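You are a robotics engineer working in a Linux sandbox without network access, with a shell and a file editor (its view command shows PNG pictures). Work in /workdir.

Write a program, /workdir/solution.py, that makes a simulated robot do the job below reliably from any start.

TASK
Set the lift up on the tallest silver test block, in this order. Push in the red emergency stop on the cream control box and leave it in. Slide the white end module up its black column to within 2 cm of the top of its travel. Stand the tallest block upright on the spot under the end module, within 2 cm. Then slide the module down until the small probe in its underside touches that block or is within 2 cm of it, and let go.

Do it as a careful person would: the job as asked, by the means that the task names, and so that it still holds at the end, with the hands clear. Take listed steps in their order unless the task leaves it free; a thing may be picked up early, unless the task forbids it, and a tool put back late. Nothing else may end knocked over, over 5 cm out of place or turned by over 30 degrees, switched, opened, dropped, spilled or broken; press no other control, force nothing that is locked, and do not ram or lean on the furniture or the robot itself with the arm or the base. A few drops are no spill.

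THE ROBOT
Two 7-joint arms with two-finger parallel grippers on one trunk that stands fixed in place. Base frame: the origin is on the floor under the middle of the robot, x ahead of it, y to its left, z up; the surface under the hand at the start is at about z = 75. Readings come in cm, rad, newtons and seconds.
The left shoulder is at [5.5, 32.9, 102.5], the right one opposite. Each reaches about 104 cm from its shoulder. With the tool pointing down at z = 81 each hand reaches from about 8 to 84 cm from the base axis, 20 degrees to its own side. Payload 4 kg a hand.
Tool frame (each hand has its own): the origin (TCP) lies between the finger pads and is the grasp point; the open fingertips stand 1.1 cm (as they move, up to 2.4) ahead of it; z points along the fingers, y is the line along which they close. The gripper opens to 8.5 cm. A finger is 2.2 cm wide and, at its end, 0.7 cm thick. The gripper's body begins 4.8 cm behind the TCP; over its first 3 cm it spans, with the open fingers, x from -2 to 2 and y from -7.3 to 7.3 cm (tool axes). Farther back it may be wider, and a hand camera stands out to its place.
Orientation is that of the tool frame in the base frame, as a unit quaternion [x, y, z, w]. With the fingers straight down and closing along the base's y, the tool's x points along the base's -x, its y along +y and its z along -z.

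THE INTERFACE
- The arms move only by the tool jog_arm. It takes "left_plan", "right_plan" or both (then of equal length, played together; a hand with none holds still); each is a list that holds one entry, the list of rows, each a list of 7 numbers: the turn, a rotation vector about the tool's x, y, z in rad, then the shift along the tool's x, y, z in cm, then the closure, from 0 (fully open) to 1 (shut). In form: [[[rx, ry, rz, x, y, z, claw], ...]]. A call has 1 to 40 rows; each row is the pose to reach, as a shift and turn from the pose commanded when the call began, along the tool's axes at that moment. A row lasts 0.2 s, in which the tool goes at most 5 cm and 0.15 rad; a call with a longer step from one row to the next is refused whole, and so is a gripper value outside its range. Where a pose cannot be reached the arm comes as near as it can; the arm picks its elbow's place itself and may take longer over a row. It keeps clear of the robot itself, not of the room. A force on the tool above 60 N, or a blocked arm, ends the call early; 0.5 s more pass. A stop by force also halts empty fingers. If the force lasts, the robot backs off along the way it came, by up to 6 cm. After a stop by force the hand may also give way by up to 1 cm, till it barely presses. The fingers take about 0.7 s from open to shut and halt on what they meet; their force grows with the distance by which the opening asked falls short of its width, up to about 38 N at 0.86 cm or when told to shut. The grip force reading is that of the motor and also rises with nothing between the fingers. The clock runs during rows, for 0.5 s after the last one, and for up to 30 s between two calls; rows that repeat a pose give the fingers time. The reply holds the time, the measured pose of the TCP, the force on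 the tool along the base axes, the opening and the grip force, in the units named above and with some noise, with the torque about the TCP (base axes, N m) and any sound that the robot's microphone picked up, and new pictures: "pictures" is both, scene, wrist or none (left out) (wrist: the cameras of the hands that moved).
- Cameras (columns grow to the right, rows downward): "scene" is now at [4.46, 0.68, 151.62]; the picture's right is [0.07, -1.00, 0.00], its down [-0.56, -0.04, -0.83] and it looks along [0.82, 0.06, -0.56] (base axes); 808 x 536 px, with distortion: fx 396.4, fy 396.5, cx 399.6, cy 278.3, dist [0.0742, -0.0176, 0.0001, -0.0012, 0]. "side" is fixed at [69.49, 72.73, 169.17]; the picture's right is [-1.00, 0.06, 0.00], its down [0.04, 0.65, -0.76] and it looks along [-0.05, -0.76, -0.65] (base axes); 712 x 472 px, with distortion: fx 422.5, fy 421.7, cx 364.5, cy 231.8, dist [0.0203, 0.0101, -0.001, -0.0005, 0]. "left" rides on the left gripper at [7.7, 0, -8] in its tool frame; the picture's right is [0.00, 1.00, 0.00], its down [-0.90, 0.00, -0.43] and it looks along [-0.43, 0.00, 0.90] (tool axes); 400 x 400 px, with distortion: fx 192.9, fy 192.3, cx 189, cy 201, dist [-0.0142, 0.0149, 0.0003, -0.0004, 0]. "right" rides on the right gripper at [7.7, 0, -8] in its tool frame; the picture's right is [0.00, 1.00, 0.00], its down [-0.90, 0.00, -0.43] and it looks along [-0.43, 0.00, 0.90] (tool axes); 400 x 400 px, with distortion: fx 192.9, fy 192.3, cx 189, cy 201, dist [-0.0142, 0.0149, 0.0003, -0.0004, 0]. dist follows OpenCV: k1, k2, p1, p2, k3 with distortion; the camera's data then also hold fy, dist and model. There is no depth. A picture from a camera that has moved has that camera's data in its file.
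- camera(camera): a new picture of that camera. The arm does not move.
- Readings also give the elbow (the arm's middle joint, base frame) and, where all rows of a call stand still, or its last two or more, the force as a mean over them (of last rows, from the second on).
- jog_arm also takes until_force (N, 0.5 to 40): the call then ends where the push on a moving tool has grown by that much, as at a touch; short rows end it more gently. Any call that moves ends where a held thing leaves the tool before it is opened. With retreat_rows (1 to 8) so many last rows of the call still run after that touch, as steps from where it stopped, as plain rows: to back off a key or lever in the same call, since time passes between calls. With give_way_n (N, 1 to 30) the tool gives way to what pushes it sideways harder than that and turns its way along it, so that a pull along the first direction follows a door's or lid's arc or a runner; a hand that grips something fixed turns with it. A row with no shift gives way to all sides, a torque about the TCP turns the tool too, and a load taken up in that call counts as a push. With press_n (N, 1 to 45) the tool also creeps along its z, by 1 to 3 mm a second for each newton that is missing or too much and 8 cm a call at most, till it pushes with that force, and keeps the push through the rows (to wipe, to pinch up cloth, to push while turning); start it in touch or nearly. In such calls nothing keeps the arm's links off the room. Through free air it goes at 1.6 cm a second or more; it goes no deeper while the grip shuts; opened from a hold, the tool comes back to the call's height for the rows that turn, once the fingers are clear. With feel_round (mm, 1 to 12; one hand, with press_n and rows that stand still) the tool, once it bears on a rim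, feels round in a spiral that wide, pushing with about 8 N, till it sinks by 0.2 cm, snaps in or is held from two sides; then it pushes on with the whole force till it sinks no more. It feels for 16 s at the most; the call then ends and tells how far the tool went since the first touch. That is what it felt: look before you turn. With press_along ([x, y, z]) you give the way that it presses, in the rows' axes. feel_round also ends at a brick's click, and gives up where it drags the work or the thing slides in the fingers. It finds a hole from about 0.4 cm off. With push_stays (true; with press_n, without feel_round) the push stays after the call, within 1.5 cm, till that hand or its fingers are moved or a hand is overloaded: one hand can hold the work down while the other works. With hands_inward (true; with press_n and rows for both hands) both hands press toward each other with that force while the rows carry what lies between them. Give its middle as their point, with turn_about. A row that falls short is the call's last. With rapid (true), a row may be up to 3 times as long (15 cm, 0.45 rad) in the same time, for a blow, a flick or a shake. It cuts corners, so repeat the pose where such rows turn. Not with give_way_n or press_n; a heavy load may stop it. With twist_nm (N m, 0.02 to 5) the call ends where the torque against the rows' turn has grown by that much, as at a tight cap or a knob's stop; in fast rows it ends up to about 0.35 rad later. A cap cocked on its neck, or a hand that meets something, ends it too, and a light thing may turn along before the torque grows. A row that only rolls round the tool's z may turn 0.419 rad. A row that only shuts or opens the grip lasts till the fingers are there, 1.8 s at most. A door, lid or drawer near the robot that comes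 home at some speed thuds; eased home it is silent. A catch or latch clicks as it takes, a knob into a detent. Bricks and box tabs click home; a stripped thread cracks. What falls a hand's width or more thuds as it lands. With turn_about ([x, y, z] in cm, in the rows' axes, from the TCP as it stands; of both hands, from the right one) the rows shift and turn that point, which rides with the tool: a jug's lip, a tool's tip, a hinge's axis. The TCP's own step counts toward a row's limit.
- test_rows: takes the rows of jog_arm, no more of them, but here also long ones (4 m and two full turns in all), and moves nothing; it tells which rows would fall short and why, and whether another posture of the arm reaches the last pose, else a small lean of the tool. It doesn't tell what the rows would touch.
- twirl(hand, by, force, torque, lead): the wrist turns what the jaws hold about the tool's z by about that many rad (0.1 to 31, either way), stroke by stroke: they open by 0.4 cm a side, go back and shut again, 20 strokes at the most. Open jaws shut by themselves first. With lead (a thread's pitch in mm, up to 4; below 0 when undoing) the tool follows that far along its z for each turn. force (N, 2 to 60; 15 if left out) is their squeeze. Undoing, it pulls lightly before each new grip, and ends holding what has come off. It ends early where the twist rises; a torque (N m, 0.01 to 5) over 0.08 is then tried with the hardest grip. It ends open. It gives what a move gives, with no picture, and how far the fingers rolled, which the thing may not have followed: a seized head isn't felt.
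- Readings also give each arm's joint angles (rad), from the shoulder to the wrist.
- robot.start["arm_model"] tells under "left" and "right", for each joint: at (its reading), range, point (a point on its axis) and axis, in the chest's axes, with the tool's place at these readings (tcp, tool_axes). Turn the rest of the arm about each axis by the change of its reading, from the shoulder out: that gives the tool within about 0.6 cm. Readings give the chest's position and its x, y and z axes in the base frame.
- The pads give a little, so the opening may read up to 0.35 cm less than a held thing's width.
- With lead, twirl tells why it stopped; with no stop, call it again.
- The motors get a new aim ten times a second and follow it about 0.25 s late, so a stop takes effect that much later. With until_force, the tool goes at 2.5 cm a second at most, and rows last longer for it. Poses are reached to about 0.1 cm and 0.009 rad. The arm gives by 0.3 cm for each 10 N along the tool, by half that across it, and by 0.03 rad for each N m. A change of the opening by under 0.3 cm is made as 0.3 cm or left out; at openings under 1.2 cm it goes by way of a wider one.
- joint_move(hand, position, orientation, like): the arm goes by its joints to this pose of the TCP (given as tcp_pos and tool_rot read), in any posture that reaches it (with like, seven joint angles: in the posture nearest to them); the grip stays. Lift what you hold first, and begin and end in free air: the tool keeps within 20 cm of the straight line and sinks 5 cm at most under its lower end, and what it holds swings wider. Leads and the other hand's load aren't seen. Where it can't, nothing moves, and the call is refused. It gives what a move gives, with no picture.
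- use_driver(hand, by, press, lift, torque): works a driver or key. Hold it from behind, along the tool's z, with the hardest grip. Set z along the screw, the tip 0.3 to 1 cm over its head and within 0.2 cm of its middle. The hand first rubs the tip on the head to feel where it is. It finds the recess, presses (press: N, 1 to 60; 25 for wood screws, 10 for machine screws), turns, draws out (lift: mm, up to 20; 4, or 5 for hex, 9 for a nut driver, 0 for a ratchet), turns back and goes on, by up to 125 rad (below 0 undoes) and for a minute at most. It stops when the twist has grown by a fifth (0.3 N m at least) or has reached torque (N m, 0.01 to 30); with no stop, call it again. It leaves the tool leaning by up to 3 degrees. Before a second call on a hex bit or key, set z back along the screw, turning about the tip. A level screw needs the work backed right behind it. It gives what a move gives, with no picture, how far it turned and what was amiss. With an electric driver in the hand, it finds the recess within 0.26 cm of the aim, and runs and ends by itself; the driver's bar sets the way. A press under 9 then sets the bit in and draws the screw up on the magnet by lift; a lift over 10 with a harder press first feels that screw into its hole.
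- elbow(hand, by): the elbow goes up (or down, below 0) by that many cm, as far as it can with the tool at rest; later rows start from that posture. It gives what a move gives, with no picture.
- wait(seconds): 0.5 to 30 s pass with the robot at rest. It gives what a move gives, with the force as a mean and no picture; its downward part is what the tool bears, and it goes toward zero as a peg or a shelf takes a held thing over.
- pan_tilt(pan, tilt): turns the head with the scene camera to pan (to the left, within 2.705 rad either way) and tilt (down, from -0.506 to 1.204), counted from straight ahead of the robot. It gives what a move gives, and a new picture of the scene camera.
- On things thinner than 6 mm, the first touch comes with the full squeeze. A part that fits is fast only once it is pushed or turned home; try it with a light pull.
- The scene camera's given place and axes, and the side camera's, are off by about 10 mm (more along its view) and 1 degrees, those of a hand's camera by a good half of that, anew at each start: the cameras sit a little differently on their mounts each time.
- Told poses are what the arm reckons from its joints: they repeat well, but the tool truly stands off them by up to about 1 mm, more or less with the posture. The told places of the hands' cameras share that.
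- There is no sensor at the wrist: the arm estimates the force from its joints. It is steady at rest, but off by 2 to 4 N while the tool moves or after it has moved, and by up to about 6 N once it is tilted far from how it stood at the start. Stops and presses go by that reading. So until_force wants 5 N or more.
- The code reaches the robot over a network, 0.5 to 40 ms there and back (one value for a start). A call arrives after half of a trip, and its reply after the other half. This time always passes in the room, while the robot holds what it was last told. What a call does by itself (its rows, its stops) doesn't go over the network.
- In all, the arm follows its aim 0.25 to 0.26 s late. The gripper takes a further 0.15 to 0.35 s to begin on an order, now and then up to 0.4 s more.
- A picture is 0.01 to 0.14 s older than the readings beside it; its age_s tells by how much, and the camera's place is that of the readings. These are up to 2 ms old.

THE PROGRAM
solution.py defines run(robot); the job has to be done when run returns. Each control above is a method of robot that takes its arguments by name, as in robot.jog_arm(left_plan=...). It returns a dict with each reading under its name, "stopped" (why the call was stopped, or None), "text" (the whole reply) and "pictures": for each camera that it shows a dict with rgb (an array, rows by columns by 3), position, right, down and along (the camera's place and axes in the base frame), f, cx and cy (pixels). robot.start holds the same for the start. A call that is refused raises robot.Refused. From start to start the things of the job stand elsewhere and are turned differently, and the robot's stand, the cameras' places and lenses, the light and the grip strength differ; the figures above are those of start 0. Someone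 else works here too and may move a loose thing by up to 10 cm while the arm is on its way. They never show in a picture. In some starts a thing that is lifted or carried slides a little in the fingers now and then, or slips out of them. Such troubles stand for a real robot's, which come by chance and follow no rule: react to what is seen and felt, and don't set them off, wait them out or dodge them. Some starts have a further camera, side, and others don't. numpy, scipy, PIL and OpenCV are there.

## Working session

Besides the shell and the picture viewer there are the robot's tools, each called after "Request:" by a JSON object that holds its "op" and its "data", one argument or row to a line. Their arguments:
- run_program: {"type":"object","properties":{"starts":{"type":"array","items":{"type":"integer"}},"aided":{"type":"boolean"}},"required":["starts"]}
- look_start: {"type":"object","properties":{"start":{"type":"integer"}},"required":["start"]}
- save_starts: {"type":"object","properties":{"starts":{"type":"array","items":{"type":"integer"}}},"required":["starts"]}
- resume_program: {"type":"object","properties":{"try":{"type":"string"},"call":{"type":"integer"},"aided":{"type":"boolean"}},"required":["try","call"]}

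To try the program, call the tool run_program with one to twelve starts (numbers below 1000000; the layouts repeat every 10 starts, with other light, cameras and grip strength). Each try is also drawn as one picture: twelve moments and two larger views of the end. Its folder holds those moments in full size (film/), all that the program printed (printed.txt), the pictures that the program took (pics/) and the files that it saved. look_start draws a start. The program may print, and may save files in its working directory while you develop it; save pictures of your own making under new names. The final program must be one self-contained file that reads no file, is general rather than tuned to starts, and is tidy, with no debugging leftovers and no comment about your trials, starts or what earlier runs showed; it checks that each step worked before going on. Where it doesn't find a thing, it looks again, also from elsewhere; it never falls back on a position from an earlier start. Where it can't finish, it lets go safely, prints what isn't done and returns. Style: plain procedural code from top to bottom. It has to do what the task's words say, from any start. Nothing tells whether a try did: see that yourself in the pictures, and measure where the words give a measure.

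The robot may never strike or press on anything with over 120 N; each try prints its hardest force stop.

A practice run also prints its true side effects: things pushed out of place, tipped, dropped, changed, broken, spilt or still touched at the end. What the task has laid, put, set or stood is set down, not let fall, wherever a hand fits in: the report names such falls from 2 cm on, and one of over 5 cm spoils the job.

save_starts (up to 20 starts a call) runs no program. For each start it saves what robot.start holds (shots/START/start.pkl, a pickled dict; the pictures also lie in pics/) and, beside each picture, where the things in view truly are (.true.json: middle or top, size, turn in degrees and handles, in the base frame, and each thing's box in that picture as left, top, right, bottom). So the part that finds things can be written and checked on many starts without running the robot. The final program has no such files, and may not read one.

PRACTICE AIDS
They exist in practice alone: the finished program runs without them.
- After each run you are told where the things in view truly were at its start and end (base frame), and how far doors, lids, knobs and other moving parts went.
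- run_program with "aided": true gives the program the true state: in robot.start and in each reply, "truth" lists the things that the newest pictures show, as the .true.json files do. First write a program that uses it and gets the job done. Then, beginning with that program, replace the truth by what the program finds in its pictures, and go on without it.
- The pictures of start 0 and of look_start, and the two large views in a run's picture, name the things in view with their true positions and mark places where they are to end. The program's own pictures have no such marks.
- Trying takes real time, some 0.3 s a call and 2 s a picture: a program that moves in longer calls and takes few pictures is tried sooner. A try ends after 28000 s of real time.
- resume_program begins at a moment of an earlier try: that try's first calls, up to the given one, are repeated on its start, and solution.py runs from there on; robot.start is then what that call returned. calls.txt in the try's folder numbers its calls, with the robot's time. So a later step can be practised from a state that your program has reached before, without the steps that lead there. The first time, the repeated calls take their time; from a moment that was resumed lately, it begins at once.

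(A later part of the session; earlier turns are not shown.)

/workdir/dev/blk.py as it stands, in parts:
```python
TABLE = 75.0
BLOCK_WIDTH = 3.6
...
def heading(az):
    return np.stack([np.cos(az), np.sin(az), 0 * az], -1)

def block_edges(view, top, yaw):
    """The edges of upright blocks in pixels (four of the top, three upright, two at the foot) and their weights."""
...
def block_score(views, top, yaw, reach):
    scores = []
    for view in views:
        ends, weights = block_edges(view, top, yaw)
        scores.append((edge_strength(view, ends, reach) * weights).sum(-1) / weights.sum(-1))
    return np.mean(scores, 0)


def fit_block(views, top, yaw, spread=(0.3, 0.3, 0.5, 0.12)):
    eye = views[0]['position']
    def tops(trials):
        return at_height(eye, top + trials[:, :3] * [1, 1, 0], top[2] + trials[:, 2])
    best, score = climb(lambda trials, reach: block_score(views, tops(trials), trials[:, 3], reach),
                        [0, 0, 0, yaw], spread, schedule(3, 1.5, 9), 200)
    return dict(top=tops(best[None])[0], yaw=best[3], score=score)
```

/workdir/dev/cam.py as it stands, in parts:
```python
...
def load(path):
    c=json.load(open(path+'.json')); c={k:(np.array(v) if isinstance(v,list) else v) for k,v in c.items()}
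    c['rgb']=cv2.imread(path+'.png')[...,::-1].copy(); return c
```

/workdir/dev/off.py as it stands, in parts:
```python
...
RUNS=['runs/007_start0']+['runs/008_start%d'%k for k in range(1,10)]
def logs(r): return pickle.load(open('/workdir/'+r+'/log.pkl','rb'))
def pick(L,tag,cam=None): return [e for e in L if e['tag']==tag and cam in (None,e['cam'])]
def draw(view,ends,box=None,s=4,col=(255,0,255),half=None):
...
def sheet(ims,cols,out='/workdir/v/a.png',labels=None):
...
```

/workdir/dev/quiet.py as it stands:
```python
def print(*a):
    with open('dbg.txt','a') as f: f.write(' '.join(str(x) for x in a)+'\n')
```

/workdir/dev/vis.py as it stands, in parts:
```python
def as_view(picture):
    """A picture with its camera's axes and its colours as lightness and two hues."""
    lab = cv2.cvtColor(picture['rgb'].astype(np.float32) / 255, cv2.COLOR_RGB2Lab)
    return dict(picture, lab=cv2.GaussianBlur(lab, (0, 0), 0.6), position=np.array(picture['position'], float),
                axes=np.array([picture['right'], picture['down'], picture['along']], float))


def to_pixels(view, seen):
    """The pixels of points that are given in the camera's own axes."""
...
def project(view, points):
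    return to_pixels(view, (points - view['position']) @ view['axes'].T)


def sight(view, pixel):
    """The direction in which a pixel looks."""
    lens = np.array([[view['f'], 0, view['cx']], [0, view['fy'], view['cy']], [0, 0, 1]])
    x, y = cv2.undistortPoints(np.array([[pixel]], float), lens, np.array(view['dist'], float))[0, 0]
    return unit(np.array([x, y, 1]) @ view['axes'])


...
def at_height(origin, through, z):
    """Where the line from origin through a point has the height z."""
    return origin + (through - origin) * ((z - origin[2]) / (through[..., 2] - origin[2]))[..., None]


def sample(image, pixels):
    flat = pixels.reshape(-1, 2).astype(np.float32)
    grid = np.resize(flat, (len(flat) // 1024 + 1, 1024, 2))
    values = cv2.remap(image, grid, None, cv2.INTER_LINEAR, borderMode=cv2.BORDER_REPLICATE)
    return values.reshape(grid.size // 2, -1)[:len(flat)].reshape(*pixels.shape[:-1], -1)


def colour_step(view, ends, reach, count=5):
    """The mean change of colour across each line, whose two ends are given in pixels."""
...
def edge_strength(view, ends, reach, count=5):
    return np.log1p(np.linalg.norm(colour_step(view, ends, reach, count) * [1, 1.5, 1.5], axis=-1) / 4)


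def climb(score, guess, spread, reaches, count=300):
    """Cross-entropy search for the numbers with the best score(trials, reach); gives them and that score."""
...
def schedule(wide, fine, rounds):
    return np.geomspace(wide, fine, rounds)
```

```bash
cd /workdir; cat > dev/cal.py <<'E'
def mounted(view, mount):
    """The view with its camera shifted along its own axes and rolled about its line of sight."""
    roll = Rot.from_rotvec([0, 0, mount[3]]).as_matrix()
    return dict(view, position=view['position'] + mount[:3] @ view['axes'], axes=roll.T @ view['axes'])


def fit_mount(views, p, R, opening):
    """How a hand's camera sits off its told place, from the dark outline of the open finger pads."""
    near, far, tip, root = 1.05, -1.05, 1.0, -2.6
    inner, outer = opening / 2, opening / 2 + 0.7
    pad = np.array([[far, outer, root], [far, inner, root], [far, inner, tip], [near, inner, tip],
                    [near, outer, tip], [near, outer, tip - 0.9]])
    edges = np.stack([pad[:-1], pad[1:]], 1)
    edges = np.concatenate([edges, edges[:, ::-1] * [1, -1, 1]])
    view = dict(views[0], lab=np.median([v['lab'] for v in views], axis=0))
    seen = (edges @ R.T + p - view['position']) @ view['axes'].T
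    spread = np.array([0.4, 0.4, 0.6, 0.008])

    def score(trials, reach):
        moved = seen - trials[:, None, None, :3]
        rolled = moved - trials[:, None, None, 3:] * np.cross([0, 0, 1], moved)
        step = colour_step(view, to_pixels(view, rolled), reach)[..., 0]
        return (np.sign(step) * np.sqrt(np.abs(step))).mean(-1) - 0.02 * np.square(trials / spread).sum(-1)

    return climb(score, np.zeros(4), spread, schedule(9, 1.5, 20), 500)
E
cat > dev/mkdata.py <<'E'
for f in ('off','vis','cal'): exec(open('/workdir/dev/%s.py'%f).read())
np.set_printoptions(suppress=True,linewidth=170,precision=3)
M={}
for r in RUNS:
    L=logs(r)
    for h,tags in (('left',('others','stop')),('right',('tall','module'))):
        es=[e for t in tags for e in pick(L,t,h)]; n=es[0]['now']
        M[r,h],s=fit_mount([as_view(e['pic']) for e in es],np.array(n[h+'_tcp_pos']),Rot.from_quat(n[h+'_tool_rot']).as_matrix(),n[h+'_gripper_width'])
        one=[]
        for e in L:
            if e['cam']==h and e['now'][h+'_gripper_width']>8.4:
                n=e['now']; m,s1=fit_mount([as_view(e['pic'])],np.array(n[h+'_tcp_pos']),Rot.from_quat(n[h+'_tool_rot']).as_matrix(),n[h+'_gripper_width'])
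                one.append((np.abs(m-M[r,h])[:3].max(),s1,e['tag']))
        print(r,h,M[r,h],round(s,2),'single: worst',['%.2f %.1f %s'%o for o in sorted(one)[-3:]])
pickle.dump(M,open('/workdir/dev/mounts.pkl','wb'))
E
python3 dev/mkdata.py
cat >> dev/off.py <<'E'
def data():
    M=pickle.load(open('/workdir/dev/mounts.pkl','rb')); out={}
    for r in RUNS:
        L=logs(r)
        for e in L:
            e['v']=as_view(e['pic'])
            if e['cam']!='scene': e['v']=mounted(e['v'],M[r,e['cam']])
        out[r]=L
    return out
def blocks_truth(T): return {n.split()[0]:np.array([*b['centre'][:2],b['foot_top_z'][1]]) for n,b in T.items() if n.endswith('test block')}
np.set_printoptions(suppress=True,linewidth=170,precision=2)
E
```

```text
runs/007_start0 left [ 0.389  0.356 -0.684 -0.001] 4.41 single: worst ['0.12 5.8 park', '0.16 3.1 stop', '0.19 3.1 others']
runs/007_start0 right [ 0.236 -0.108 -0.696 -0.006] 3.82 single: worst ['0.17 2.7 tall', '0.17 2.5 top_front', '1.35 1.6 park']
runs/008_start1 left [ 0.036  0.174 -0.138  0.002] 4.3 single: worst ['0.07 5.2 park', '0.11 5.0 stop', '0.12 3.3 others']
runs/008_start1 right [-0.243  0.182  0.381 -0.001] 3.64 single: worst ['0.14 2.9 module_near', '0.14 2.6 under2', '0.57 2.3 park']
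runs/008_start2 left [ 0.259  0.645  0.094 -0.001] 3.68 single: worst ['0.10 3.4 others', '0.18 4.5 stop', '0.21 5.3 park']
runs/008_start2 right [ 0.029 -0.67   0.715  0.009] 3.7 single: worst ['0.16 2.4 module_front', '0.16 2.7 module', '0.16 2.9 top_front']
runs/008_start3 left [ 0.225 -0.143 -0.312 -0.001] 3.88 single: worst ['0.08 4.2 park', '0.09 3.4 stop', '0.12 3.6 others']
runs/008_start3 right [ 0.204 -0.205 -0.386  0.001] 3.53 single: worst ['0.14 2.6 top_front', '0.15 2.6 under', '1.70 1.9 park']
runs/008_start4 left [ 0.04  -0.09  -0.851  0.003] 4.52 single: worst ['0.09 4.8 stop', '0.14 3.6 stop', '0.17 3.2 others']
runs/008_start4 right [-0.508 -0.172  0.128 -0.   ] 4.09 single: worst ['0.20 3.0 under2', '0.26 2.4 tall', '0.87 2.4 park']
runs/008_start5 left [-0.023  0.212  0.313 -0.003] 3.93 single: worst ['0.14 4.4 stop', '0.15 3.1 stop', '0.19 3.0 others']
runs/008_start5 right [-0.302 -0.484 -1.36   0.001] 4.02 single: worst ['0.21 1.9 top_front', '0.30 2.4 tall', '1.42 1.3 park']
runs/008_start6 left [-0.148 -0.086 -0.966  0.006] 4.46 single: worst ['0.09 5.6 others', '0.11 4.1 others', '0.17 3.1 stop']
runs/008_start6 right [ 0.659 -0.114  0.497  0.011] 4.19 single: worst ['0.19 3.0 tall', '0.21 2.5 pick_far', '0.39 2.4 park']
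runs/008_start7 left [-0.452 -0.311 -0.162 -0.001] 3.91 single: worst ['0.07 4.4 others', '0.10 4.2 park', '0.14 3.0 others']
runs/008_start7 right [-0.398 -0.004 -1.229 -0.005] 3.59 single: worst ['0.18 2.5 module_front', '0.25 2.3 under2', '0.50 1.1 park']
runs/008_start8 left [-0.14  -0.035  0.097  0.008] 4.78 single: worst ['0.16 3.3 stop', '0.18 3.4 others', '0.19 4.4 park']
runs/008_start8 right [-0.599  0.031  0.178  0.005] 4.31 single: worst ['0.28 2.5 tall', '0.32 2.2 under2', '1.35 2.4 park']
runs/008_start9 left [-0.247  0.31   0.127  0.006] 4.35 single: worst ['0.09 3.3 stop', '0.10 5.0 stop', '0.20 3.3 others']
runs/008_start9 right [-0.167 -0.649  0.324 -0.003] 4.13 single: worst ['0.27 2.1 top_front', '0.27 2.0 under', '1.20 1.8 park']
```

```bash
cd /workdir; sed -i "s/lab=np.median(\[v\['lab'\] for v in views\], axis=0)/lab=np.mean([v['lab'] for v in views], axis=0)/" dev/cal.py; cat >> dev/blk.py <<'E'


def inside(view, points, margin=4):
    pixels = project(view, points)
    size = np.array(view['rgb'].shape[1::-1])
    ahead = (points - view['position']) @ view['axes'][2] > 3
    return ahead & ((pixels > margin) & (pixels < size - margin)).all(-1)


def square_tops(view, low, high, count):
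    """Places and turns of the grey squares that stand out most in a picture, between two corners of the bench."""
    grid = np.mgrid[low[0]:high[0]:0.4, low[1]:high[1]:0.4].reshape(2, -1).T
    tops = np.c_[grid, np.full(len(grid), TABLE + 9.5)]
    tops = tops[inside(view, tops)]
    colour = sample(view['lab'], project(view, tops))
    tops = tops[(colour[:, 0] > 18) & (np.hypot(colour[:, 1], colour[:, 2]) < 14)]
    if not len(tops):
        return []
    pixel = np.linalg.norm(tops - view['position'], axis=1).mean() / view['f']
    yaws = np.arange(6) * np.pi / 12
    scores = []
    for yaw in yaws:
        corners = project(view, tops[:, None] + BLOCK_WIDTH / np.sqrt(2) * heading(yaw + np.pi / 4 + np.arange(4) * np.pi / 2))
        strength = edge_strength(view, corners[:, [[0, 1], [1, 2], [2, 3], [3, 0]]], max(2.0, 0.6 / pixel), 2)
        scores.append(strength.mean(-1) + strength.min(-1))
    score, yaw = np.max(scores, 0), yaws[np.argmax(scores, 0)]
    found = []
    while len(found) < count and score.max() > 1:
        best = score.argmax()
        found.append((tops[best], yaw[best]))
        score[np.linalg.norm(tops - tops[best], axis=1) < 2.5] = 0
    return found


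def find_blocks(views, low, high, count):
    eye = views[0]['position']
    heights = TABLE + np.arange(4, 16, 0.25)
    blocks = []
    for top, yaw in square_tops(views[0], low, high, count):
        tops = at_height(eye, top, heights)
        top = tops[block_score(views, tops, np.full(len(tops), yaw), 2.5).argmax()]
        blocks.append(fit_block(views, top, yaw))
    return blocks
E
cat > dev/t6.py <<'E'
for f in ('off','vis','cal','blk'): exec(open('/workdir/dev/%s.py'%f).read())
DATA=data(); ims=[]; lab=[]
for r,L in DATA.items():
    T=blocks_truth(pick(L,'head')[-1]['truth'])
    for e in pick(L,'head'):
        v=e['v']; t=time.time(); bs=find_blocks([v],(30,-60),(100,65),30); t=time.time()-t
        s=''
        for i,b in enumerate(bs):
            n=[k for k,p in T.items() if np.linalg.norm(project(v,p)-project(v,b['top']))<14]
            b['n']=n[0][0] if n else '-'; b['i']=i
        bs.sort(key=lambda b:-b['score'])
        print(r[-1],'%.1fs'%t,' '.join('%s%d:%.2f(%.1f)'%(b['n'],b['i'],b['score'],b['top'][2]-75) for k,b in enumerate(bs) if k<4 or b['n']!='-'))
        if r[-1] in '036':
            for b in bs[:10]: ims.append(draw(v,block_edges(v,b['top'][None],np.array([b['yaw']]))[0][0],s=3,half=29)); lab.append('%s %.2f'%(b['n'],b['score']))
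sheet(ims,10,labels=lab)
E
python3 dev/t6.py
```

```text
0 0.6s -1:1.99(5.6) -2:1.95(0.9) -0:1.91(4.5) -3:1.84(3.1) t10:1.56(11.0) m8:1.55(7.4) s7:1.53(8.8)
0 0.6s -0:1.98(0.6) -1:1.79(2.5) -4:1.79(3.1) -6:1.62(3.5) t8:1.55(11.0) m9:1.53(7.6) s28:1.26(8.8)
1 0.5s -1:1.98(5.5) -0:1.86(4.1) -16:1.80(3.5) -3:1.77(3.4) m6:1.48(7.1) t7:1.47(10.9) s9:1.44(8.6)
1 0.6s -0:1.91(5.8) -2:1.85(2.9) -1:1.81(1.4) -4:1.77(3.1) t12:1.48(11.1)
2 0.6s -1:1.96(3.4) -0:1.87(3.9) -7:1.83(2.2) -3:1.79(3.2) m6:1.47(7.2) t11:1.46(10.8) s8:1.46(7.6)
2 0.6s -11:1.98(9.0) -2:1.91(5.5) -1:1.87(3.0) -0:1.82(1.5) t9:1.41(10.8)
3 0.6s -12:1.98(3.6) -5:1.88(2.7) -0:1.79(5.7) -1:1.74(5.4) m6:1.35(7.5) s7:1.33(8.9) t9:1.27(11.3)
3 0.6s -2:1.89(0.5) -0:1.71(5.7) -1:1.69(5.3) m7:1.38(8.0) s4:1.35(8.8) t8:1.30(12.3)
4 0.6s -0:2.19(2.4) -5:1.95(3.9) -2:1.83(6.5) -1:1.77(1.6) m7:1.50(7.5) t17:1.42(11.0) s12:1.40(7.1) t27:1.28(6.2)
4 0.6s -2:1.96(5.6) -1:1.85(1.0) -0:1.84(3.9) -4:1.75(3.3) m13:1.45(7.4) t8:1.42(5.8) s15:1.42(8.8)
5 0.6s -0:1.96(5.2) -9:1.94(5.0) -2:1.83(3.0) -1:1.74(1.6) t7:1.43(10.8) s8:1.39(8.5) m12:1.32(4.5)
5 0.6s -2:1.80(1.4) -0:1.80(2.3) -1:1.71(4.0) -3:1.70(7.3) t5:1.44(10.7) s14:1.33(8.4) m26:1.30(4.6)
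6 0.6s -0:1.92(5.8) -5:1.87(5.6) -12:1.84(2.2) -6:1.75(-0.3) m7:1.48(7.6) s10:1.42(7.3) t13:1.41(11.3)
6 0.6s -1:1.99(0.6) -0:1.91(5.8) -2:1.80(5.5) -5:1.69(3.5) m7:1.46(7.5) t12:1.40(12.5) s8:1.39(8.7)
7 0.6s -0:1.95(2.2) -3:1.80(5.4) -1:1.64(1.6) -11:1.55(3.3) s6:1.31(8.5) t7:1.29(11.9) m12:1.25(8.7)
7 0.6s -0:1.76(5.7) -3:1.74(3.6) -7:1.67(3.1) -1:1.50(4.5) t5:1.30(11.3) m10:1.28(4.7)
8 1.1s -0:2.13(2.7) -28:2.08(3.7) -1:1.85(0.6) -2:1.75(3.1) m12:1.37(7.5) t14:1.34(11.0) s13:1.33(8.7)
8 1.0s -0:1.91(5.5) -1:1.80(3.8) -2:1.77(1.2) -4:1.71(3.1) t13:1.36(11.0) s14:1.33(8.6)
9 0.6s -0:1.98(5.5) -6:1.91(5.4) -1:1.82(3.0) -2:1.68(1.3) t12:1.49(4.6) m7:1.47(7.2) s9:1.40(8.5)
9 0.6s -0:1.90(0.4) -2:1.85(2.8) -1:1.85(5.5) -5:1.78(3.1) t8:1.51(9.2) m11:1.47(7.2) s10:1.44(8.7)
```

View /workdir/v/a.png

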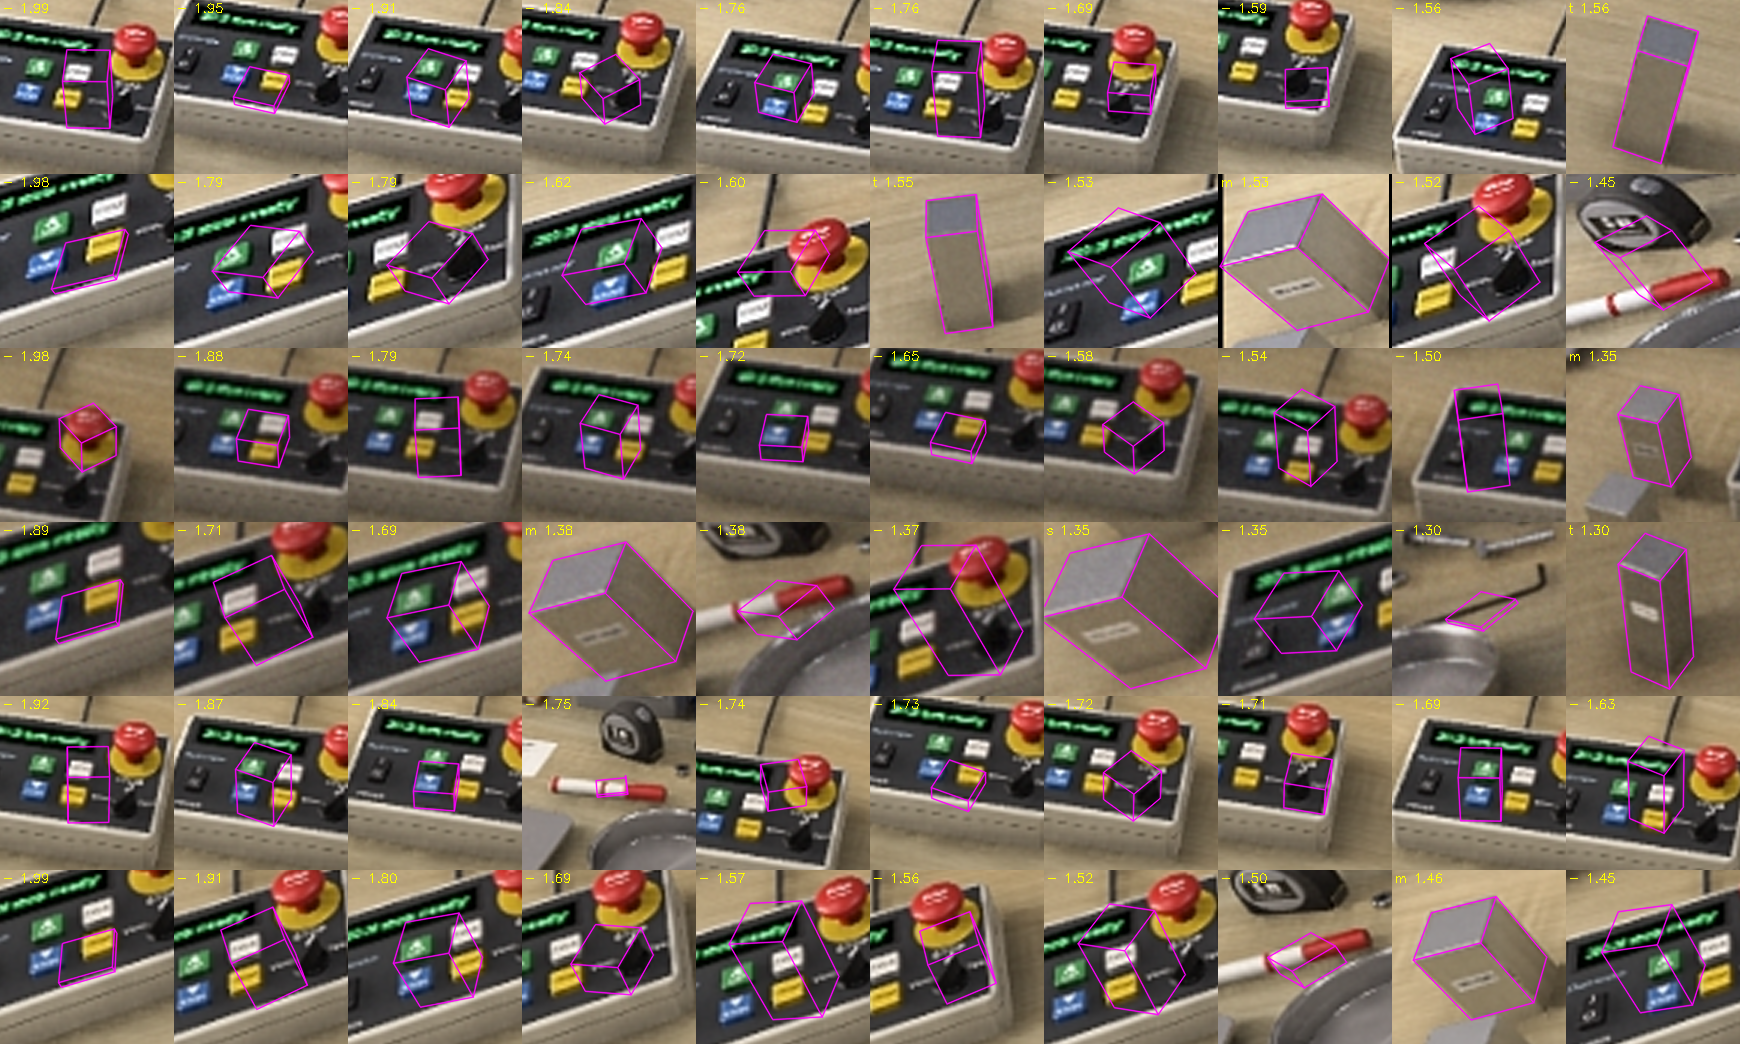

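```bash
cd /workdir; cat > dev/blk.py <<'E'
TABLE = 75.0
BLOCK_WIDTH = 3.6
UP = np.array([0.0, 0.0, 1.0])

def heading(az):
    return np.stack([np.cos(az), np.sin(az), 0 * az], -1)

def inside(view, points, margin=4):
    pixels = project(view, points)
    size = np.array(view['rgb'].shape[1::-1])
    ahead = (points - view['position']) @ view['axes'][2] > 3
    return ahead & ((pixels > margin) & (pixels < size - margin)).all(-1)


def block_edges(view, top, yaw):
    """The edges of upright blocks in pixels (four of the top, three upright, two at the foot) and their weights."""
    to_eye = view['position'] - top
    nearest = np.arctan2(to_eye[:, 1], to_eye[:, 0])
    nearest = nearest + (yaw - nearest) % (np.pi / 2) - np.pi / 4
    upper = top[:, None] + BLOCK_WIDTH / np.sqrt(2) * heading(nearest[:, None] + np.arange(-1, 3) * np.pi / 2)
    lower = upper[:, :3] * [1, 1, 0] + TABLE * UP
    corners = project(view, np.concatenate([upper, lower], 1))
    facing = (heading(nearest[:, None] + [-np.pi / 4, np.pi / 4]) * to_eye[:, None]).sum(-1) - BLOCK_WIDTH / 2
    shown = np.clip(facing / np.linalg.norm(to_eye, axis=-1, keepdims=True) / 0.15, 0, 1)
    one = np.ones(len(top))
    weights = np.stack([one, one, one, one, 0.5 * shown[:, 0], 0.5 * one, 0.5 * shown[:, 1], 0.5 * shown[:, 0], 0.5 * shown[:, 1]], -1)
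    return corners[:, [[0, 1], [1, 2], [2, 3], [3, 0], [0, 4], [1, 5], [2, 6], [4, 5], [5, 6]]], weights


def unlike_silver(view, corners):
    """How patchy, coloured or dark the faces with these corner pixels are; 0 for plain silver."""
    middle = corners.mean(-2, keepdims=True)
    rim = np.concatenate([corners, (corners + np.roll(corners, 1, -2)) / 2], -2)
    colours = sample(view['lab'], np.concatenate([middle, middle + 0.65 * (rim - middle)], -2))
    light, *hue = np.moveaxis(colours.mean(-2), -1, 0)
    patchy = np.linalg.norm(colours.std(-2) * [0.6, 1.5, 1.5], axis=-1)
    return np.log1p((patchy / 6) ** 2) + np.maximum(np.hypot(*hue) - 10, 0) / 15 + np.maximum(30 - light, 0) / 15


def block_score(views, top, yaw, reach):
    scores = []
    for view in views:
        ends, weights = block_edges(view, top, yaw)
        strength = edge_strength(view, ends, reach)
        scores.append((strength * weights).sum(-1) / weights.sum(-1) + 0.4 * strength[:, :4].min(-1) - unlike_silver(view, ends[:, :4, 0]))
    return np.mean(scores, 0)


def fit_block(views, top, yaw, spread=(0.3, 0.3, 0.5, 0.12)):
    eye = views[0]['position']
    def tops(trials):
        return at_height(eye, top + trials[:, :3] * [1, 1, 0], top[2] + trials[:, 2])
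    best, score = climb(lambda trials, reach: block_score(views, tops(trials), trials[:, 3], reach),
                        [0, 0, 0, yaw], spread, schedule(3, 1.5, 9), 200)
    return dict(top=tops(best[None])[0], yaw=best[3], score=score)


def square_tops(view, low, high, count):
    """Places and turns of the grey squares that stand out most in a picture, between two corners of the bench."""
    grid = np.mgrid[low[0]:high[0]:0.4, low[1]:high[1]:0.4].reshape(2, -1).T
    tops = np.c_[grid, np.full(len(grid), TABLE + 9.5)]
    tops = tops[inside(view, tops)]
    colour = sample(view['lab'], project(view, tops))
    tops = tops[(colour[:, 0] > 18) & (np.hypot(colour[:, 1], colour[:, 2]) < 18)]
    if not len(tops):
        return []
    pixel = np.linalg.norm(tops - view['position'], axis=1).mean() / view['f']
    yaws = np.arange(6) * np.pi / 12
    scores = []
    for yaw in yaws:
        corners = project(view, tops[:, None] + BLOCK_WIDTH / np.sqrt(2) * heading(yaw + np.pi / 4 + np.arange(4) * np.pi / 2))
        strength = edge_strength(view, corners[:, [[0, 1], [1, 2], [2, 3], [3, 0]]], max(2.0, 0.6 / pixel), 2)
        scores.append(strength.mean(-1) + strength.min(-1) - 1.5 * unlike_silver(view, corners))
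    score, yaw = np.max(scores, 0), yaws[np.argmax(scores, 0)]
    found = []
    while len(found) < count and score.max() > 0.5:
        best = score.argmax()
        found.append((tops[best], yaw[best]))
        score[np.linalg.norm(tops - tops[best], axis=1) < 2.5] = 0
    return found


def find_blocks(views, low, high, count):
    eye = views[0]['position']
    heights = TABLE + np.arange(4, 16, 0.25)
    blocks = []
    for top, yaw in square_tops(views[0], low, high, count):
        tops = at_height(eye, top, heights)
        top = tops[block_score(views, tops, np.full(len(tops), yaw), 2.5).argmax()]
        blocks.append(fit_block(views, top, yaw))
    return blocks
E
cat > dev/t6.py <<'E'
for f in ('off','vis','cal','blk'): exec(open('/workdir/dev/%s.py'%f).read())
DATA=data(); ims=[]; lab=[]
items=[]
for r,L in DATA.items():
    T=blocks_truth(pick(L,'head')[-1]['truth'])
    for e in pick(L,'head'): items.append((r[-1],e['v'],T))
for n in range(20):
    s=pickle.load(open('/workdir/shots/%d/start.pkl'%n,'rb'))
    items.append(('s%d'%n,as_view(s['pictures']['scene']),items[2*(n%10)][2]))
for name,v,T in items:
        t=time.time(); bs=find_blocks([v],(30,-60),(100,65),12); t=time.time()-t
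        for i,b in enumerate(bs):
            d={k:np.linalg.norm((p-b['top'])[:2]) for k,p in T.items()}; k=min(d,key=d.get)
            b['n']=k[0] if d[k]<5.5 else '-'; b['i']=i
        bs.sort(key=lambda b:-b['score'])
        fs=[b for b in bs if b['n']=='-'][:2]
        print(name,'%.1fs'%t,' '.join('%s%d:%.2f(%.1f)'%(b['n'],b['i'],b['score'],b['top'][2]-75) for k,b in enumerate(bs) if b['n']!='-'),'|',' '.join('%.2f(%.1f)'%(b['score'],b['top'][2]-75) for b in fs))
        for b in fs[:1]: ims.append(draw(v,block_edges(v,b['top'][None],np.array([b['yaw']]))[0][0],s=3,half=29)); lab.append('%s %.2f'%(name,b['score']))
sheet(ims,10,labels=lab)
E
python3 dev/t6.py
```

```text
0 0.9s s0:2.18(7.2) m2:2.08(7.4) t1:2.06(7.2) | 1.71(3.1) 1.51(4.8)
0 0.8s m0:2.07(7.6) t1:1.99(5.8) s3:1.56(4.2) | 1.71(3.0) 1.54(3.9)
1 0.4s s2:1.98(8.7) m3:1.31(4.6) | 1.97(4.9) 1.93(4.4)
1 0.5s s0:2.05(8.6) m2:1.98(7.2) | 1.93(7.3) 1.59(3.0)
2 0.6s t1:2.07(10.7) s2:2.04(7.5) m0:2.02(7.2) | 1.46(6.5) 1.31(3.1)
2 0.6s m0:2.12(7.2) s2:2.09(8.4) t1:2.05(10.7) | 1.62(3.0) 1.51(3.9)
3 0.7s m1:1.89(7.5) s0:1.87(8.9) t2:1.80(11.4) | 1.36(4.4) 1.28(2.4)
3 0.7s s0:1.95(8.8) m1:1.94(8.1) t2:1.81(11.5) t11:0.85(7.2) | 1.13(4.1) 1.06(11.9)
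4 0.6s m0:2.01(7.3) t1:2.00(10.9) s2:1.95(7.1) | 1.50(4.4) 1.30(2.9)
4 0.6s s1:1.98(8.7) t0:1.96(5.6) m2:1.93(7.4) | 1.37(3.7) 1.32(2.9)
5 0.5s t0:1.95(4.2) s1:1.90(8.4) m2:1.72(4.5) | 1.54(2.9) 1.40(4.7)
5 0.5s t0:1.96(4.4) s1:1.94(3.9) m2:1.69(4.6) | 1.55(3.0) 1.27(3.9)
6 0.4s m2:2.05(7.5) s0:2.00(8.6) t1:1.99(11.3) | 1.57(4.5) 1.35(3.2)
6 0.4s m1:2.02(7.5) s0:2.02(7.3) t2:1.99(11.1) | 1.25(2.9) 1.23(5.4)
7 0.7s s0:1.82(8.5) t1:1.80(11.9) m2:1.68(4.6) | 1.46(4.7) 1.41(3.6)
7 0.6s t0:1.78(5.6) m1:1.78(4.7) s2:1.41(8.6) | 1.28(6.3) 1.14(2.8)
8 1.0s t0:1.87(11.0) s1:1.84(8.7) m2:1.79(7.4) m3:1.42(4.1) | 1.59(2.5) 1.36(2.9)
8 0.9s s0:1.89(8.6) t1:1.86(6.5) m2:1.69(9.6) | 1.46(2.5) 1.38(3.7)
9 0.5s t0:2.00(4.6) s1:1.94(7.1) m2:1.89(4.6) s6:1.35(2.2) | 1.62(2.9) 1.56(10.9)
9 0.5s t0:2.04(6.4) s1:2.01(8.7) m2:1.90(4.6) s8:1.00(4.2) | 1.35(3.6) 1.29(5.2)
s0 0.8s s0:2.11(8.6) t1:2.11(6.9) | 1.78(3.3) 1.32(4.1)
s1 0.4s t0:2.07(10.9) s1:1.99(7.8) m8:0.95(4.3) | 1.49(2.8) 1.42(1.3)
s2 0.6s t0:2.07(12.3) s1:2.05(8.5) | 1.50(6.4) 1.42(8.3)
s3 0.6s m0:1.90(7.6) s1:1.89(8.8) t2:1.83(12.2) m9:0.92(3.2) | 1.22(11.1) 1.22(3.2)
s4 0.6s s2:2.01(7.2) t0:1.98(5.6) m1:1.92(7.4) | 1.57(3.1) 1.56(4.3)
s5 0.5s t0:1.91(4.3) s1:1.88(7.3) | 1.42(14.3) 1.40(5.9)
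s6 0.4s m0:2.05(7.7) s1:2.03(8.8) t2:2.00(11.1) | 1.34(6.7) 1.30(3.7)
s7 0.6s s1:1.86(8.6) | 1.76(4.1) 1.50(6.2)
s8 1.0s s0:1.91(7.2) t1:1.89(6.5) m2:1.70(7.2) | 1.60(2.4) 1.38(3.6)
s9 0.5s t1:2.02(4.7) s0:1.98(7.8) m2:1.94(4.7) s3:1.24(4.5) | 1.75(3.1) 1.39(3.7)
s10 1.0s t0:2.01(11.1) s1:1.88(8.8) m2:1.46(4.7) | 1.41(2.4) 1.37(3.1)
s11 0.6s t2:2.08(11.2) s0:2.07(9.0) m1:2.03(9.5) | 1.52(3.4) 1.36(3.2)
s12 0.7s s0:2.01(7.7) m1:1.97(4.7) t2:1.90(6.4) | 1.51(6.6) 1.47(2.6)
s13 1.0s m0:1.88(7.4) s1:1.83(9.0) t2:1.82(5.6) s3:1.20(4.9) | 1.73(2.0) 1.57(4.8)
s14 0.5s m1:2.13(7.3) s0:2.04(8.7) t2:1.98(9.6) | 1.40(2.3) 1.32(4.5)
s15 1.0s s1:1.85(4.0) | 1.96(4.6) 1.75(3.0)
s16 0.9s m1:2.00(7.4) s0:1.98(8.7) t2:1.97(11.3) | 1.37(3.7) 1.31(7.1)
s17 1.0s s1:2.06(8.5) | 1.93(4.1) 1.55(2.9)
s18 0.4s m0:2.31(7.4) s2:2.24(8.6) t1:2.12(9.3) | 1.85(15.0) 1.81(2.9)
s19 0.6s s1:1.86(8.4) m2:1.78(4.5) | 1.98(4.5) 1.46(2.3)
```

View /workdir/v/a.png

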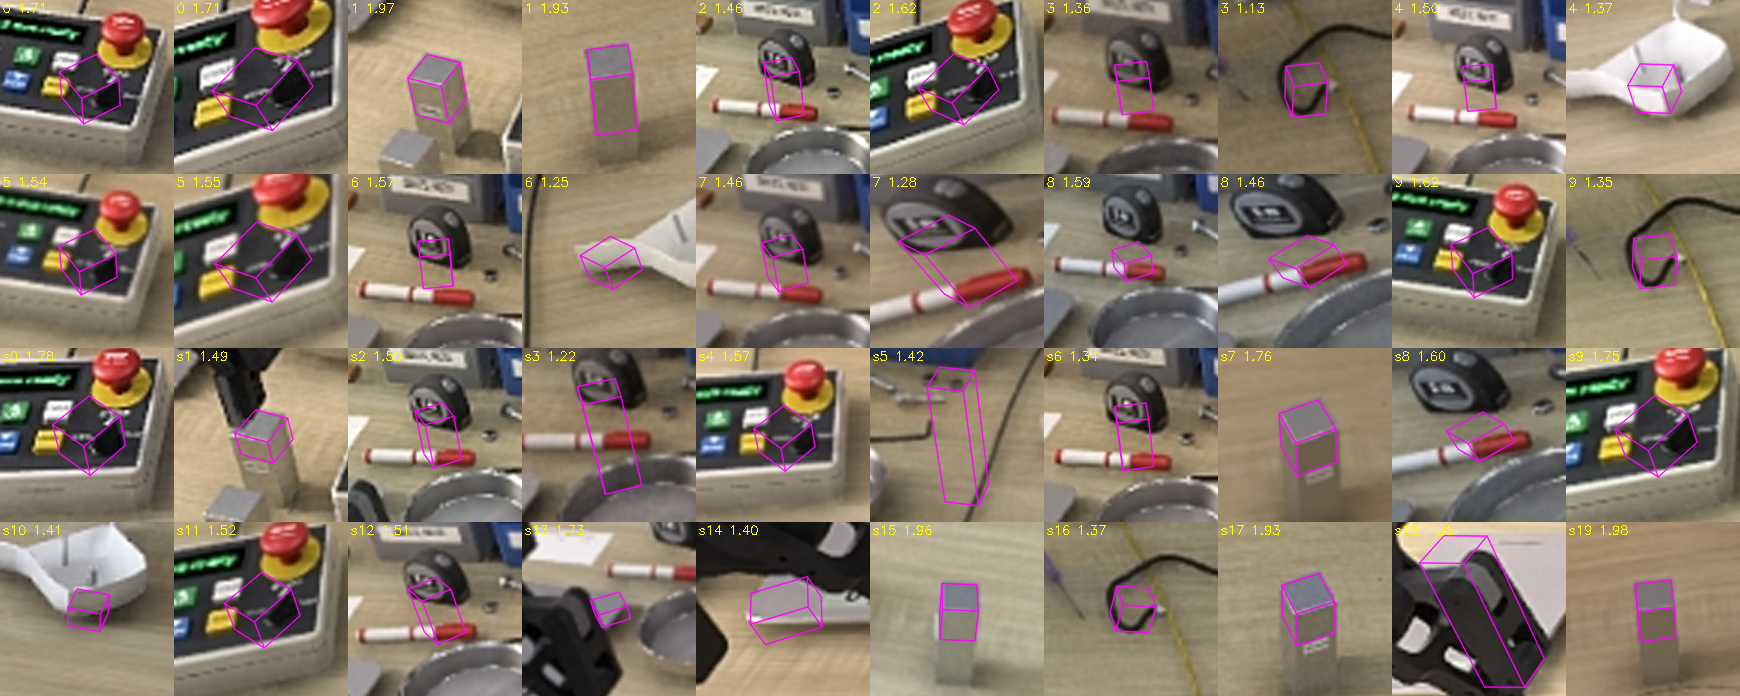

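```bash
cd /workdir; cat > dev/t7.py <<'E'
for f in ('off','vis','cal','blk'): exec(open('/workdir/dev/%s.py'%f).read())
DATA=data()
def wood(v):
    l=v['lab'].reshape(-1,3); c=np.hypot(l[:,1],l[:,2]); hue=np.degrees(np.arctan2(l[:,2],l[:,1]))
    return np.median(l[(l[:,0]>30)&(c>8)&(hue>50)&(hue<120)],0)
for r,L in DATA.items():
    for cam,tags in (('scene',['head']),('left',['others','stop']),('right',['tall','pick_far','pick_near','placed_near','placed_far','module'])):
        C=[];W=[];P=[]
        for t in tags:
            for e in pick(L,t,cam):
                v=e['v']; W.append(wood(v))
                for n,b in e['truth'].items():
                    if n.endswith('test block') and n in e['seen']:
                        top=np.array([*b['centre'][:2],b['foot_top_z'][1]])
                        if not inside(v,top,15) or (cam!='scene' and project(v,top)[1]>230): continue
                        if cam=='scene':
                            c=[c for c,y in square_tops(v,top[:2]-4,top[:2]+4,1)]
                            if not c: continue
                            top=c[0]
                        g=np.c_[np.mgrid[-.8:.81:.4,-.8:.81:.4].reshape(2,-1).T,np.zeros(25)]
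                        s=sample(v['lab'],project(v,top+g)); C.append(s.mean(0)); P.append(s.std(0))
        C=np.array(C)
        print(r[-1],cam,'wood',np.min(W,0).round(),np.max(W,0).round(),'top',C.min(0).round(),C.max(0).round(),'sd max',np.max(P,0).round(1))
E
python3 dev/t7.py
```

```text
0 scene wood [62.  1. 15.] [66.  1. 16.] top [48.  2. -5.] [66.  2. -4.] sd max [0.8 0.4 0.4]
0 left wood [64.  3. 18.] [77.  4. 20.] top [49.  1. -4.] [92.  4. -0.] sd max [2.5 0.3 0.5]
0 right wood [60.  3. 16.] [64.  3. 17.] top [45.  2. -5.] [91.  4.  1.] sd max [6.6 0.7 1.6]
1 scene wood [64.  1. 19.] [67.  1. 20.] top [53.  1. -1.] [64.  1. -0.] sd max [1.  0.5 0.9]
1 left wood [63.  1. 19.] [72.  1. 20.] top [50. -1. -2.] [100.   1.  -0.] sd max [1.7 0.6 0.5]
1 right wood [57.  1. 17.] [66.  1. 19.] top [47.  0. -2.] [93.  2.  1.] sd max [9.  0.2 1.5]
2 scene wood [64. -1. 18.] [64. -1. 19.] top [57. -1. -3.] [63. -0. -2.] sd max [0.4 0.2 0.3]
2 left wood [64.  3. 20.] [78.  4. 23.] top [60.  0. -1.] [100.   3.   0.] sd max [1.5 0.2 0.7]
2 right wood [64. -2. 17.] [72. -1. 19.] top [55. -1. -4.] [100.  -0.   1.] sd max [0.8 0.9 1.3]
3 scene wood [50.  2. 16.] [55.  2. 18.] top [45.  2. -1.] [59.  2. -0.] sd max [0.8 0.5 0.6]
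3 left wood [57. -1. 18.] [63. -1. 20.] top [47. -2. -1.] [99. -0.  1.] sd max [1.8 0.8 0.9]
3 right wood [49.  2. 16.] [55.  2. 18.] top [46. -0. -2.] [97.  2.  4.] sd max [3.7 0.4 2.9]
4 scene wood [68.  2. 18.] [71.  2. 18.] top [59.  2. -3.] [66.  2. -2.] sd max [0.7 0.1 0.3]
4 left wood [71.  1. 18.] [78.  2. 20.] top [56. -1. -2.] [99.  1. -0.] sd max [1.4 0.4 0.4]
4 right wood [68.  3. 21.] [74.  3. 23.] top [52. -1.  1.] [97.  2.  5.] sd max [7.3 0.6 1.4]
5 scene wood [66.  1. 19.] [69.  1. 19.] top [54.  1. -1.] [67.  1. -1.] sd max [0.7 0.4 0.5]
5 left wood [65.  0. 16.] [78.  1. 16.] top [51.  0. -4.] [98.  1.  1.] sd max [4.4 0.6 0.9]
5 right wood [57.  3. 17.] [68.  3. 18.] top [48.  2. -2.] [89.  3.  4.] sd max [11.9  0.3  0.8]
6 scene wood [60.  1. 19.] [64.  1. 20.] top [51.  1.  0.] [66.  2.  1.] sd max [0.7 0.2 0.3]
6 left wood [60.  1. 19.] [76.  1. 22.] top [51. -0. -0.] [97.  1.  1.] sd max [1.8 0.2 0.8]
6 right wood [61. -0. 17.] [73. -0. 19.] top [54. -1. -3.] [93.  1.  8.] sd max [10.4  0.7  2.7]
7 scene wood [55.  2. 17.] [58.  2. 17.] top [51.  2. -1.] [58.  3. -0.] sd max [0.4 0.2 0.3]
7 left wood [63.  1. 15.] [72.  1. 16.] top [57. -0. -4.] [100.   1.   0.] sd max [1.6 0.2 0.3]
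7 right wood [51. -0. 14.] [63.  0. 15.] top [46.  1. -5.] [61.  1. -4.] sd max [1.2 0.2 0.2]
8 scene wood [62. -1. 12.] [64. -1. 12.] top [50.  0. -7.] [60.  0. -6.] sd max [0.7 0.4 0.4]
8 left wood [60. -1. 12.] [72. -0. 14.] top [48.  0. -6.] [86.  1.  0.] sd max [1.6 0.5 0.5]
8 right wood [58.  2. 17.] [66.  3. 18.] top [48.  2. -1.] [94.  4.  6.] sd max [2.2 0.3 1.4]
9 scene wood [64. -2. 18.] [68. -1. 19.] top [50. -1. -1.] [68. -1. -1.] sd max [0.9 0.4 0.5]
9 left wood [71.  6. 25.] [77.  6. 27.] top [51. -1.  0.] [100.   4.   6.] sd max [1.2 0.6 0.6]
9 right wood [56. -0. 15.] [65.  0. 17.] top [41. -0. -2.] [94.  0. -1.] sd max [2.2 0.3 0.5]
```

```bash
cd /workdir; python3 - <<'E'
s=open('dev/blk.py').read()
s=s.replace("""    patchy = np.linalg.norm(colours.std(-2) * [0.6, 1.5, 1.5], axis=-1)
    return np.log1p((patchy / 6) ** 2) + np.maximum(np.hypot(*hue) - 10, 0) / 15 + np.maximum(30 - light, 0) / 15""",
"""    patchy = np.linalg.norm(colours.std(-2) * [0.5, 1.5, 1.5], axis=-1)
    return np.log1p((patchy / 6) ** 2) + np.maximum(np.hypot(*hue) - 9, 0) / 8 + np.maximum(38 - light, 0) / 10""")
s=s.replace("tops = tops[(colour[:, 0] > 18) & (np.hypot(colour[:, 1], colour[:, 2]) < 18)]","tops = tops[(colour[:, 0] > 25) & (np.hypot(colour[:, 1], colour[:, 2]) < 14)]")
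s=s.replace("found.append((tops[best], yaw[best]))","found.append(dict(top=tops[best], yaw=yaw[best], score=score[best]))")
s=s.replace("""    for top, yaw in square_tops(views[0], low, high, count):
        tops = at_height(eye, top, heights)
        top = tops[block_score(views, tops, np.full(len(tops), yaw), 2.5).argmax()]
        blocks.append(fit_block(views, top, yaw))""","""    for square in square_tops(views[0], low, high, count):
        tops = at_height(eye, square['top'], heights)
        top = tops[block_score(views, tops, np.full(len(tops), square['yaw']), 2.5).argmax()]
        blocks.append(fit_block(views, top, square['yaw']))""")
open('dev/blk.py','w').write(s)
E
cat > dev/t6.py <<'E'
for f in ('off','vis','cal','blk'): exec(open('/workdir/dev/%s.py'%f).read())
DATA=data(); ims=[]; lab=[]
items=[]
for r,L in DATA.items():
    T=blocks_truth(pick(L,'head')[-1]['truth'])
    for e in pick(L,'head'): items.append((r[-1],e['v'],T))
for n in range(20):
    s=pickle.load(open('/workdir/shots/%d/start.pkl'%n,'rb'))
    items.append(('s%d'%n,as_view(s['pictures']['scene']),items[2*(n%10)][2]))
def tag(bs,T,tol):
    for i,b in enumerate(bs):
        d={k:np.linalg.norm((p-b['top'])[:2]) for k,p in T.items()}; k=min(d,key=d.get)
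        b['n']=k[0] if d[k]<tol else '-'; b['e']=b['top']-T[k]
out=[]
for name,v,T in items:
        bs=square_tops(v,(30,-60),(100,65),8); tag(bs,T,5)
        out.append(name+' '+' '.join('%s%.2f'%(b['n'],b['score']) for b in bs[:5]))
for a,b in zip(out[:20],out[20:]): print(a.ljust(45),b)
for r,L in DATA.items():
    T=blocks_truth(pick(L,'head')[-1]['truth']); o=r[-1]
    for t,c in (('others',T['short']),('tall',T['tall']),('stop',np.array([68,28]))):
        vs=[e['v'] for e in pick(L,t)]
        bs=find_blocks(vs,c[:2]-15,c[:2]+15,4); tag(bs,T,1.5)
        o+=' | '+' '.join('%s%.2f'%(b['n'],b['score'])+('(%.1f)'%b['e'][2] if b['n']!='-' else '') for b in bs)
    print(o)
E
python3 dev/t6.py
```

```text
0 s3.50 t3.43 m3.31 -2.58 -2.49               s0 s3.58 t3.47 -2.51 -2.41 -2.36
0 m3.46 t3.38 s2.64 -2.52 -2.42               s1 t3.36 s3.23 -2.49 -2.46 -2.36
1 t3.37 m3.24 s3.23 -2.38 -2.34               s2 t3.53 s3.34 -2.75 -2.74 -2.51
1 s3.49 t3.18 m3.14 -2.59 -2.27               s3 m3.33 s3.26 t2.88 -2.13 -2.12
2 m3.40 t3.29 s3.27 -2.45 -2.32               s4 t3.25 m3.23 s3.15 -2.62 -2.50
2 m3.52 t3.49 s3.49 -2.46 -2.17               s5 t3.13 s3.06 -2.49 -2.24 -2.24
3 s3.33 m3.17 t2.99 -2.35 -2.24               s6 m3.47 s3.28 t3.22 -2.28 -2.17
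3 s3.35 m3.06 t3.06 -2.13 -2.10               s7 t3.25 s3.04 -2.32 -2.21 -2.07
4 m3.32 t3.21 s3.11 -2.41 -2.27               s8 s3.33 t3.19 m2.90 -2.36 -2.33
4 t3.23 s3.12 m3.07 -2.50 -2.26               s9 s3.34 t3.25 m3.11 -2.36 -2.33
5 t3.21 s3.01 m2.84 -2.19 -2.04               s10 t3.23 s3.17 -2.67 -2.66 -2.56
5 t3.31 s2.74 m2.67 -2.06 -1.93               s11 s3.53 m3.44 t3.32 -2.27 -2.19
6 s3.26 t3.21 m3.16 -2.58 -2.21               s12 s3.51 m3.29 t3.15 -2.72 -2.27
6 s3.33 m3.28 t3.04 -2.19 -2.10               s13 m3.18 s3.10 t2.95 -2.40 -2.37
7 s3.22 t3.18 m2.84 -2.24 -2.17               s14 s3.60 m3.56 t3.38 -2.54 -2.47
7 t3.18 m3.06 s2.29 -2.10 -2.09               s15 t3.17 s3.06 -2.77 -2.63 -2.38
8 t3.20 s3.17 m3.14 -2.67 -2.43               s16 s3.43 m3.37 t3.19 -2.19 -2.03
8 s3.12 t3.11 m2.76 -2.24 -2.23               s17 t3.38 s3.19 -2.49 -2.40 -2.32
9 t3.30 s3.21 m3.11 -2.43 -2.32               s18 m3.68 t3.52 s3.46 -3.05 -2.40
9 t3.28 s3.25 m3.02 -2.48 -2.30               s19 t3.14 s2.98 m2.74 -2.38 -2.21
0 | m2.14(0.5) s2.07(0.6) -0.70 -0.28 | t2.08(0.5) -0.26 | -0.41 -0.59 -0.30 --0.13
1 | m1.98(0.1) s1.81(0.1) -0.77 m0.42(-2.9) | t1.97(0.4) t0.06(-9.1) | --0.30 -0.45 -0.72 -0.50
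2 | m2.04(0.5) s1.95(0.4) -0.70 -0.09 | t2.07(0.1) -0.54 -0.64 -0.04 | -0.37 -0.54 --0.31 -0.27
3 | m1.79(0.9) s1.68(0.9) m0.52(-3.1) -0.64 | t1.99(-0.3) t0.23(-4.5) --0.26 | --0.05 -0.60 -0.40 -0.56
4 | m1.78(0.2) s1.69(0.4) -0.64 m0.37(-2.8) | t1.99(0.1) --0.13 | m0.41(0.6) s2.18(0.1) -0.30 -0.02
5 | m1.72(0.3) s1.78(0.4) -0.79 m0.69(-4.0) | t1.94(0.5) -0.22 t0.08(-4.5) t-0.01(-9.0) | -0.51 --0.14 -0.84 -0.54
6 | m1.99(0.7) s1.83(0.6) -0.56 -0.06 | t2.09(0.8) -0.24 t0.39(-3.6) | m0.23(2.0) s2.25(0.9) -0.38 --0.07
7 | m1.78(0.1) s1.69(0.2) m0.66(-3.2) -0.71 | t1.78(0.2) t0.63(-4.0) t0.32(-9.0) | -0.45 -0.80 -0.28 -0.70
8 | m1.87(-0.0) s1.71(0.1) m0.69(-2.7) -0.73 | t1.85(0.3) -0.49 -0.13 t0.28(-4.6) | m0.32(0.7) s1.77(0.2) -0.72 -0.31
9 | m1.95(-0.1) s1.79(0.1) -0.53 --0.17 | t1.88(0.2) --0.22 t0.35(-6.0) -0.03 | -0.34 -0.57 -0.77 -0.61
```

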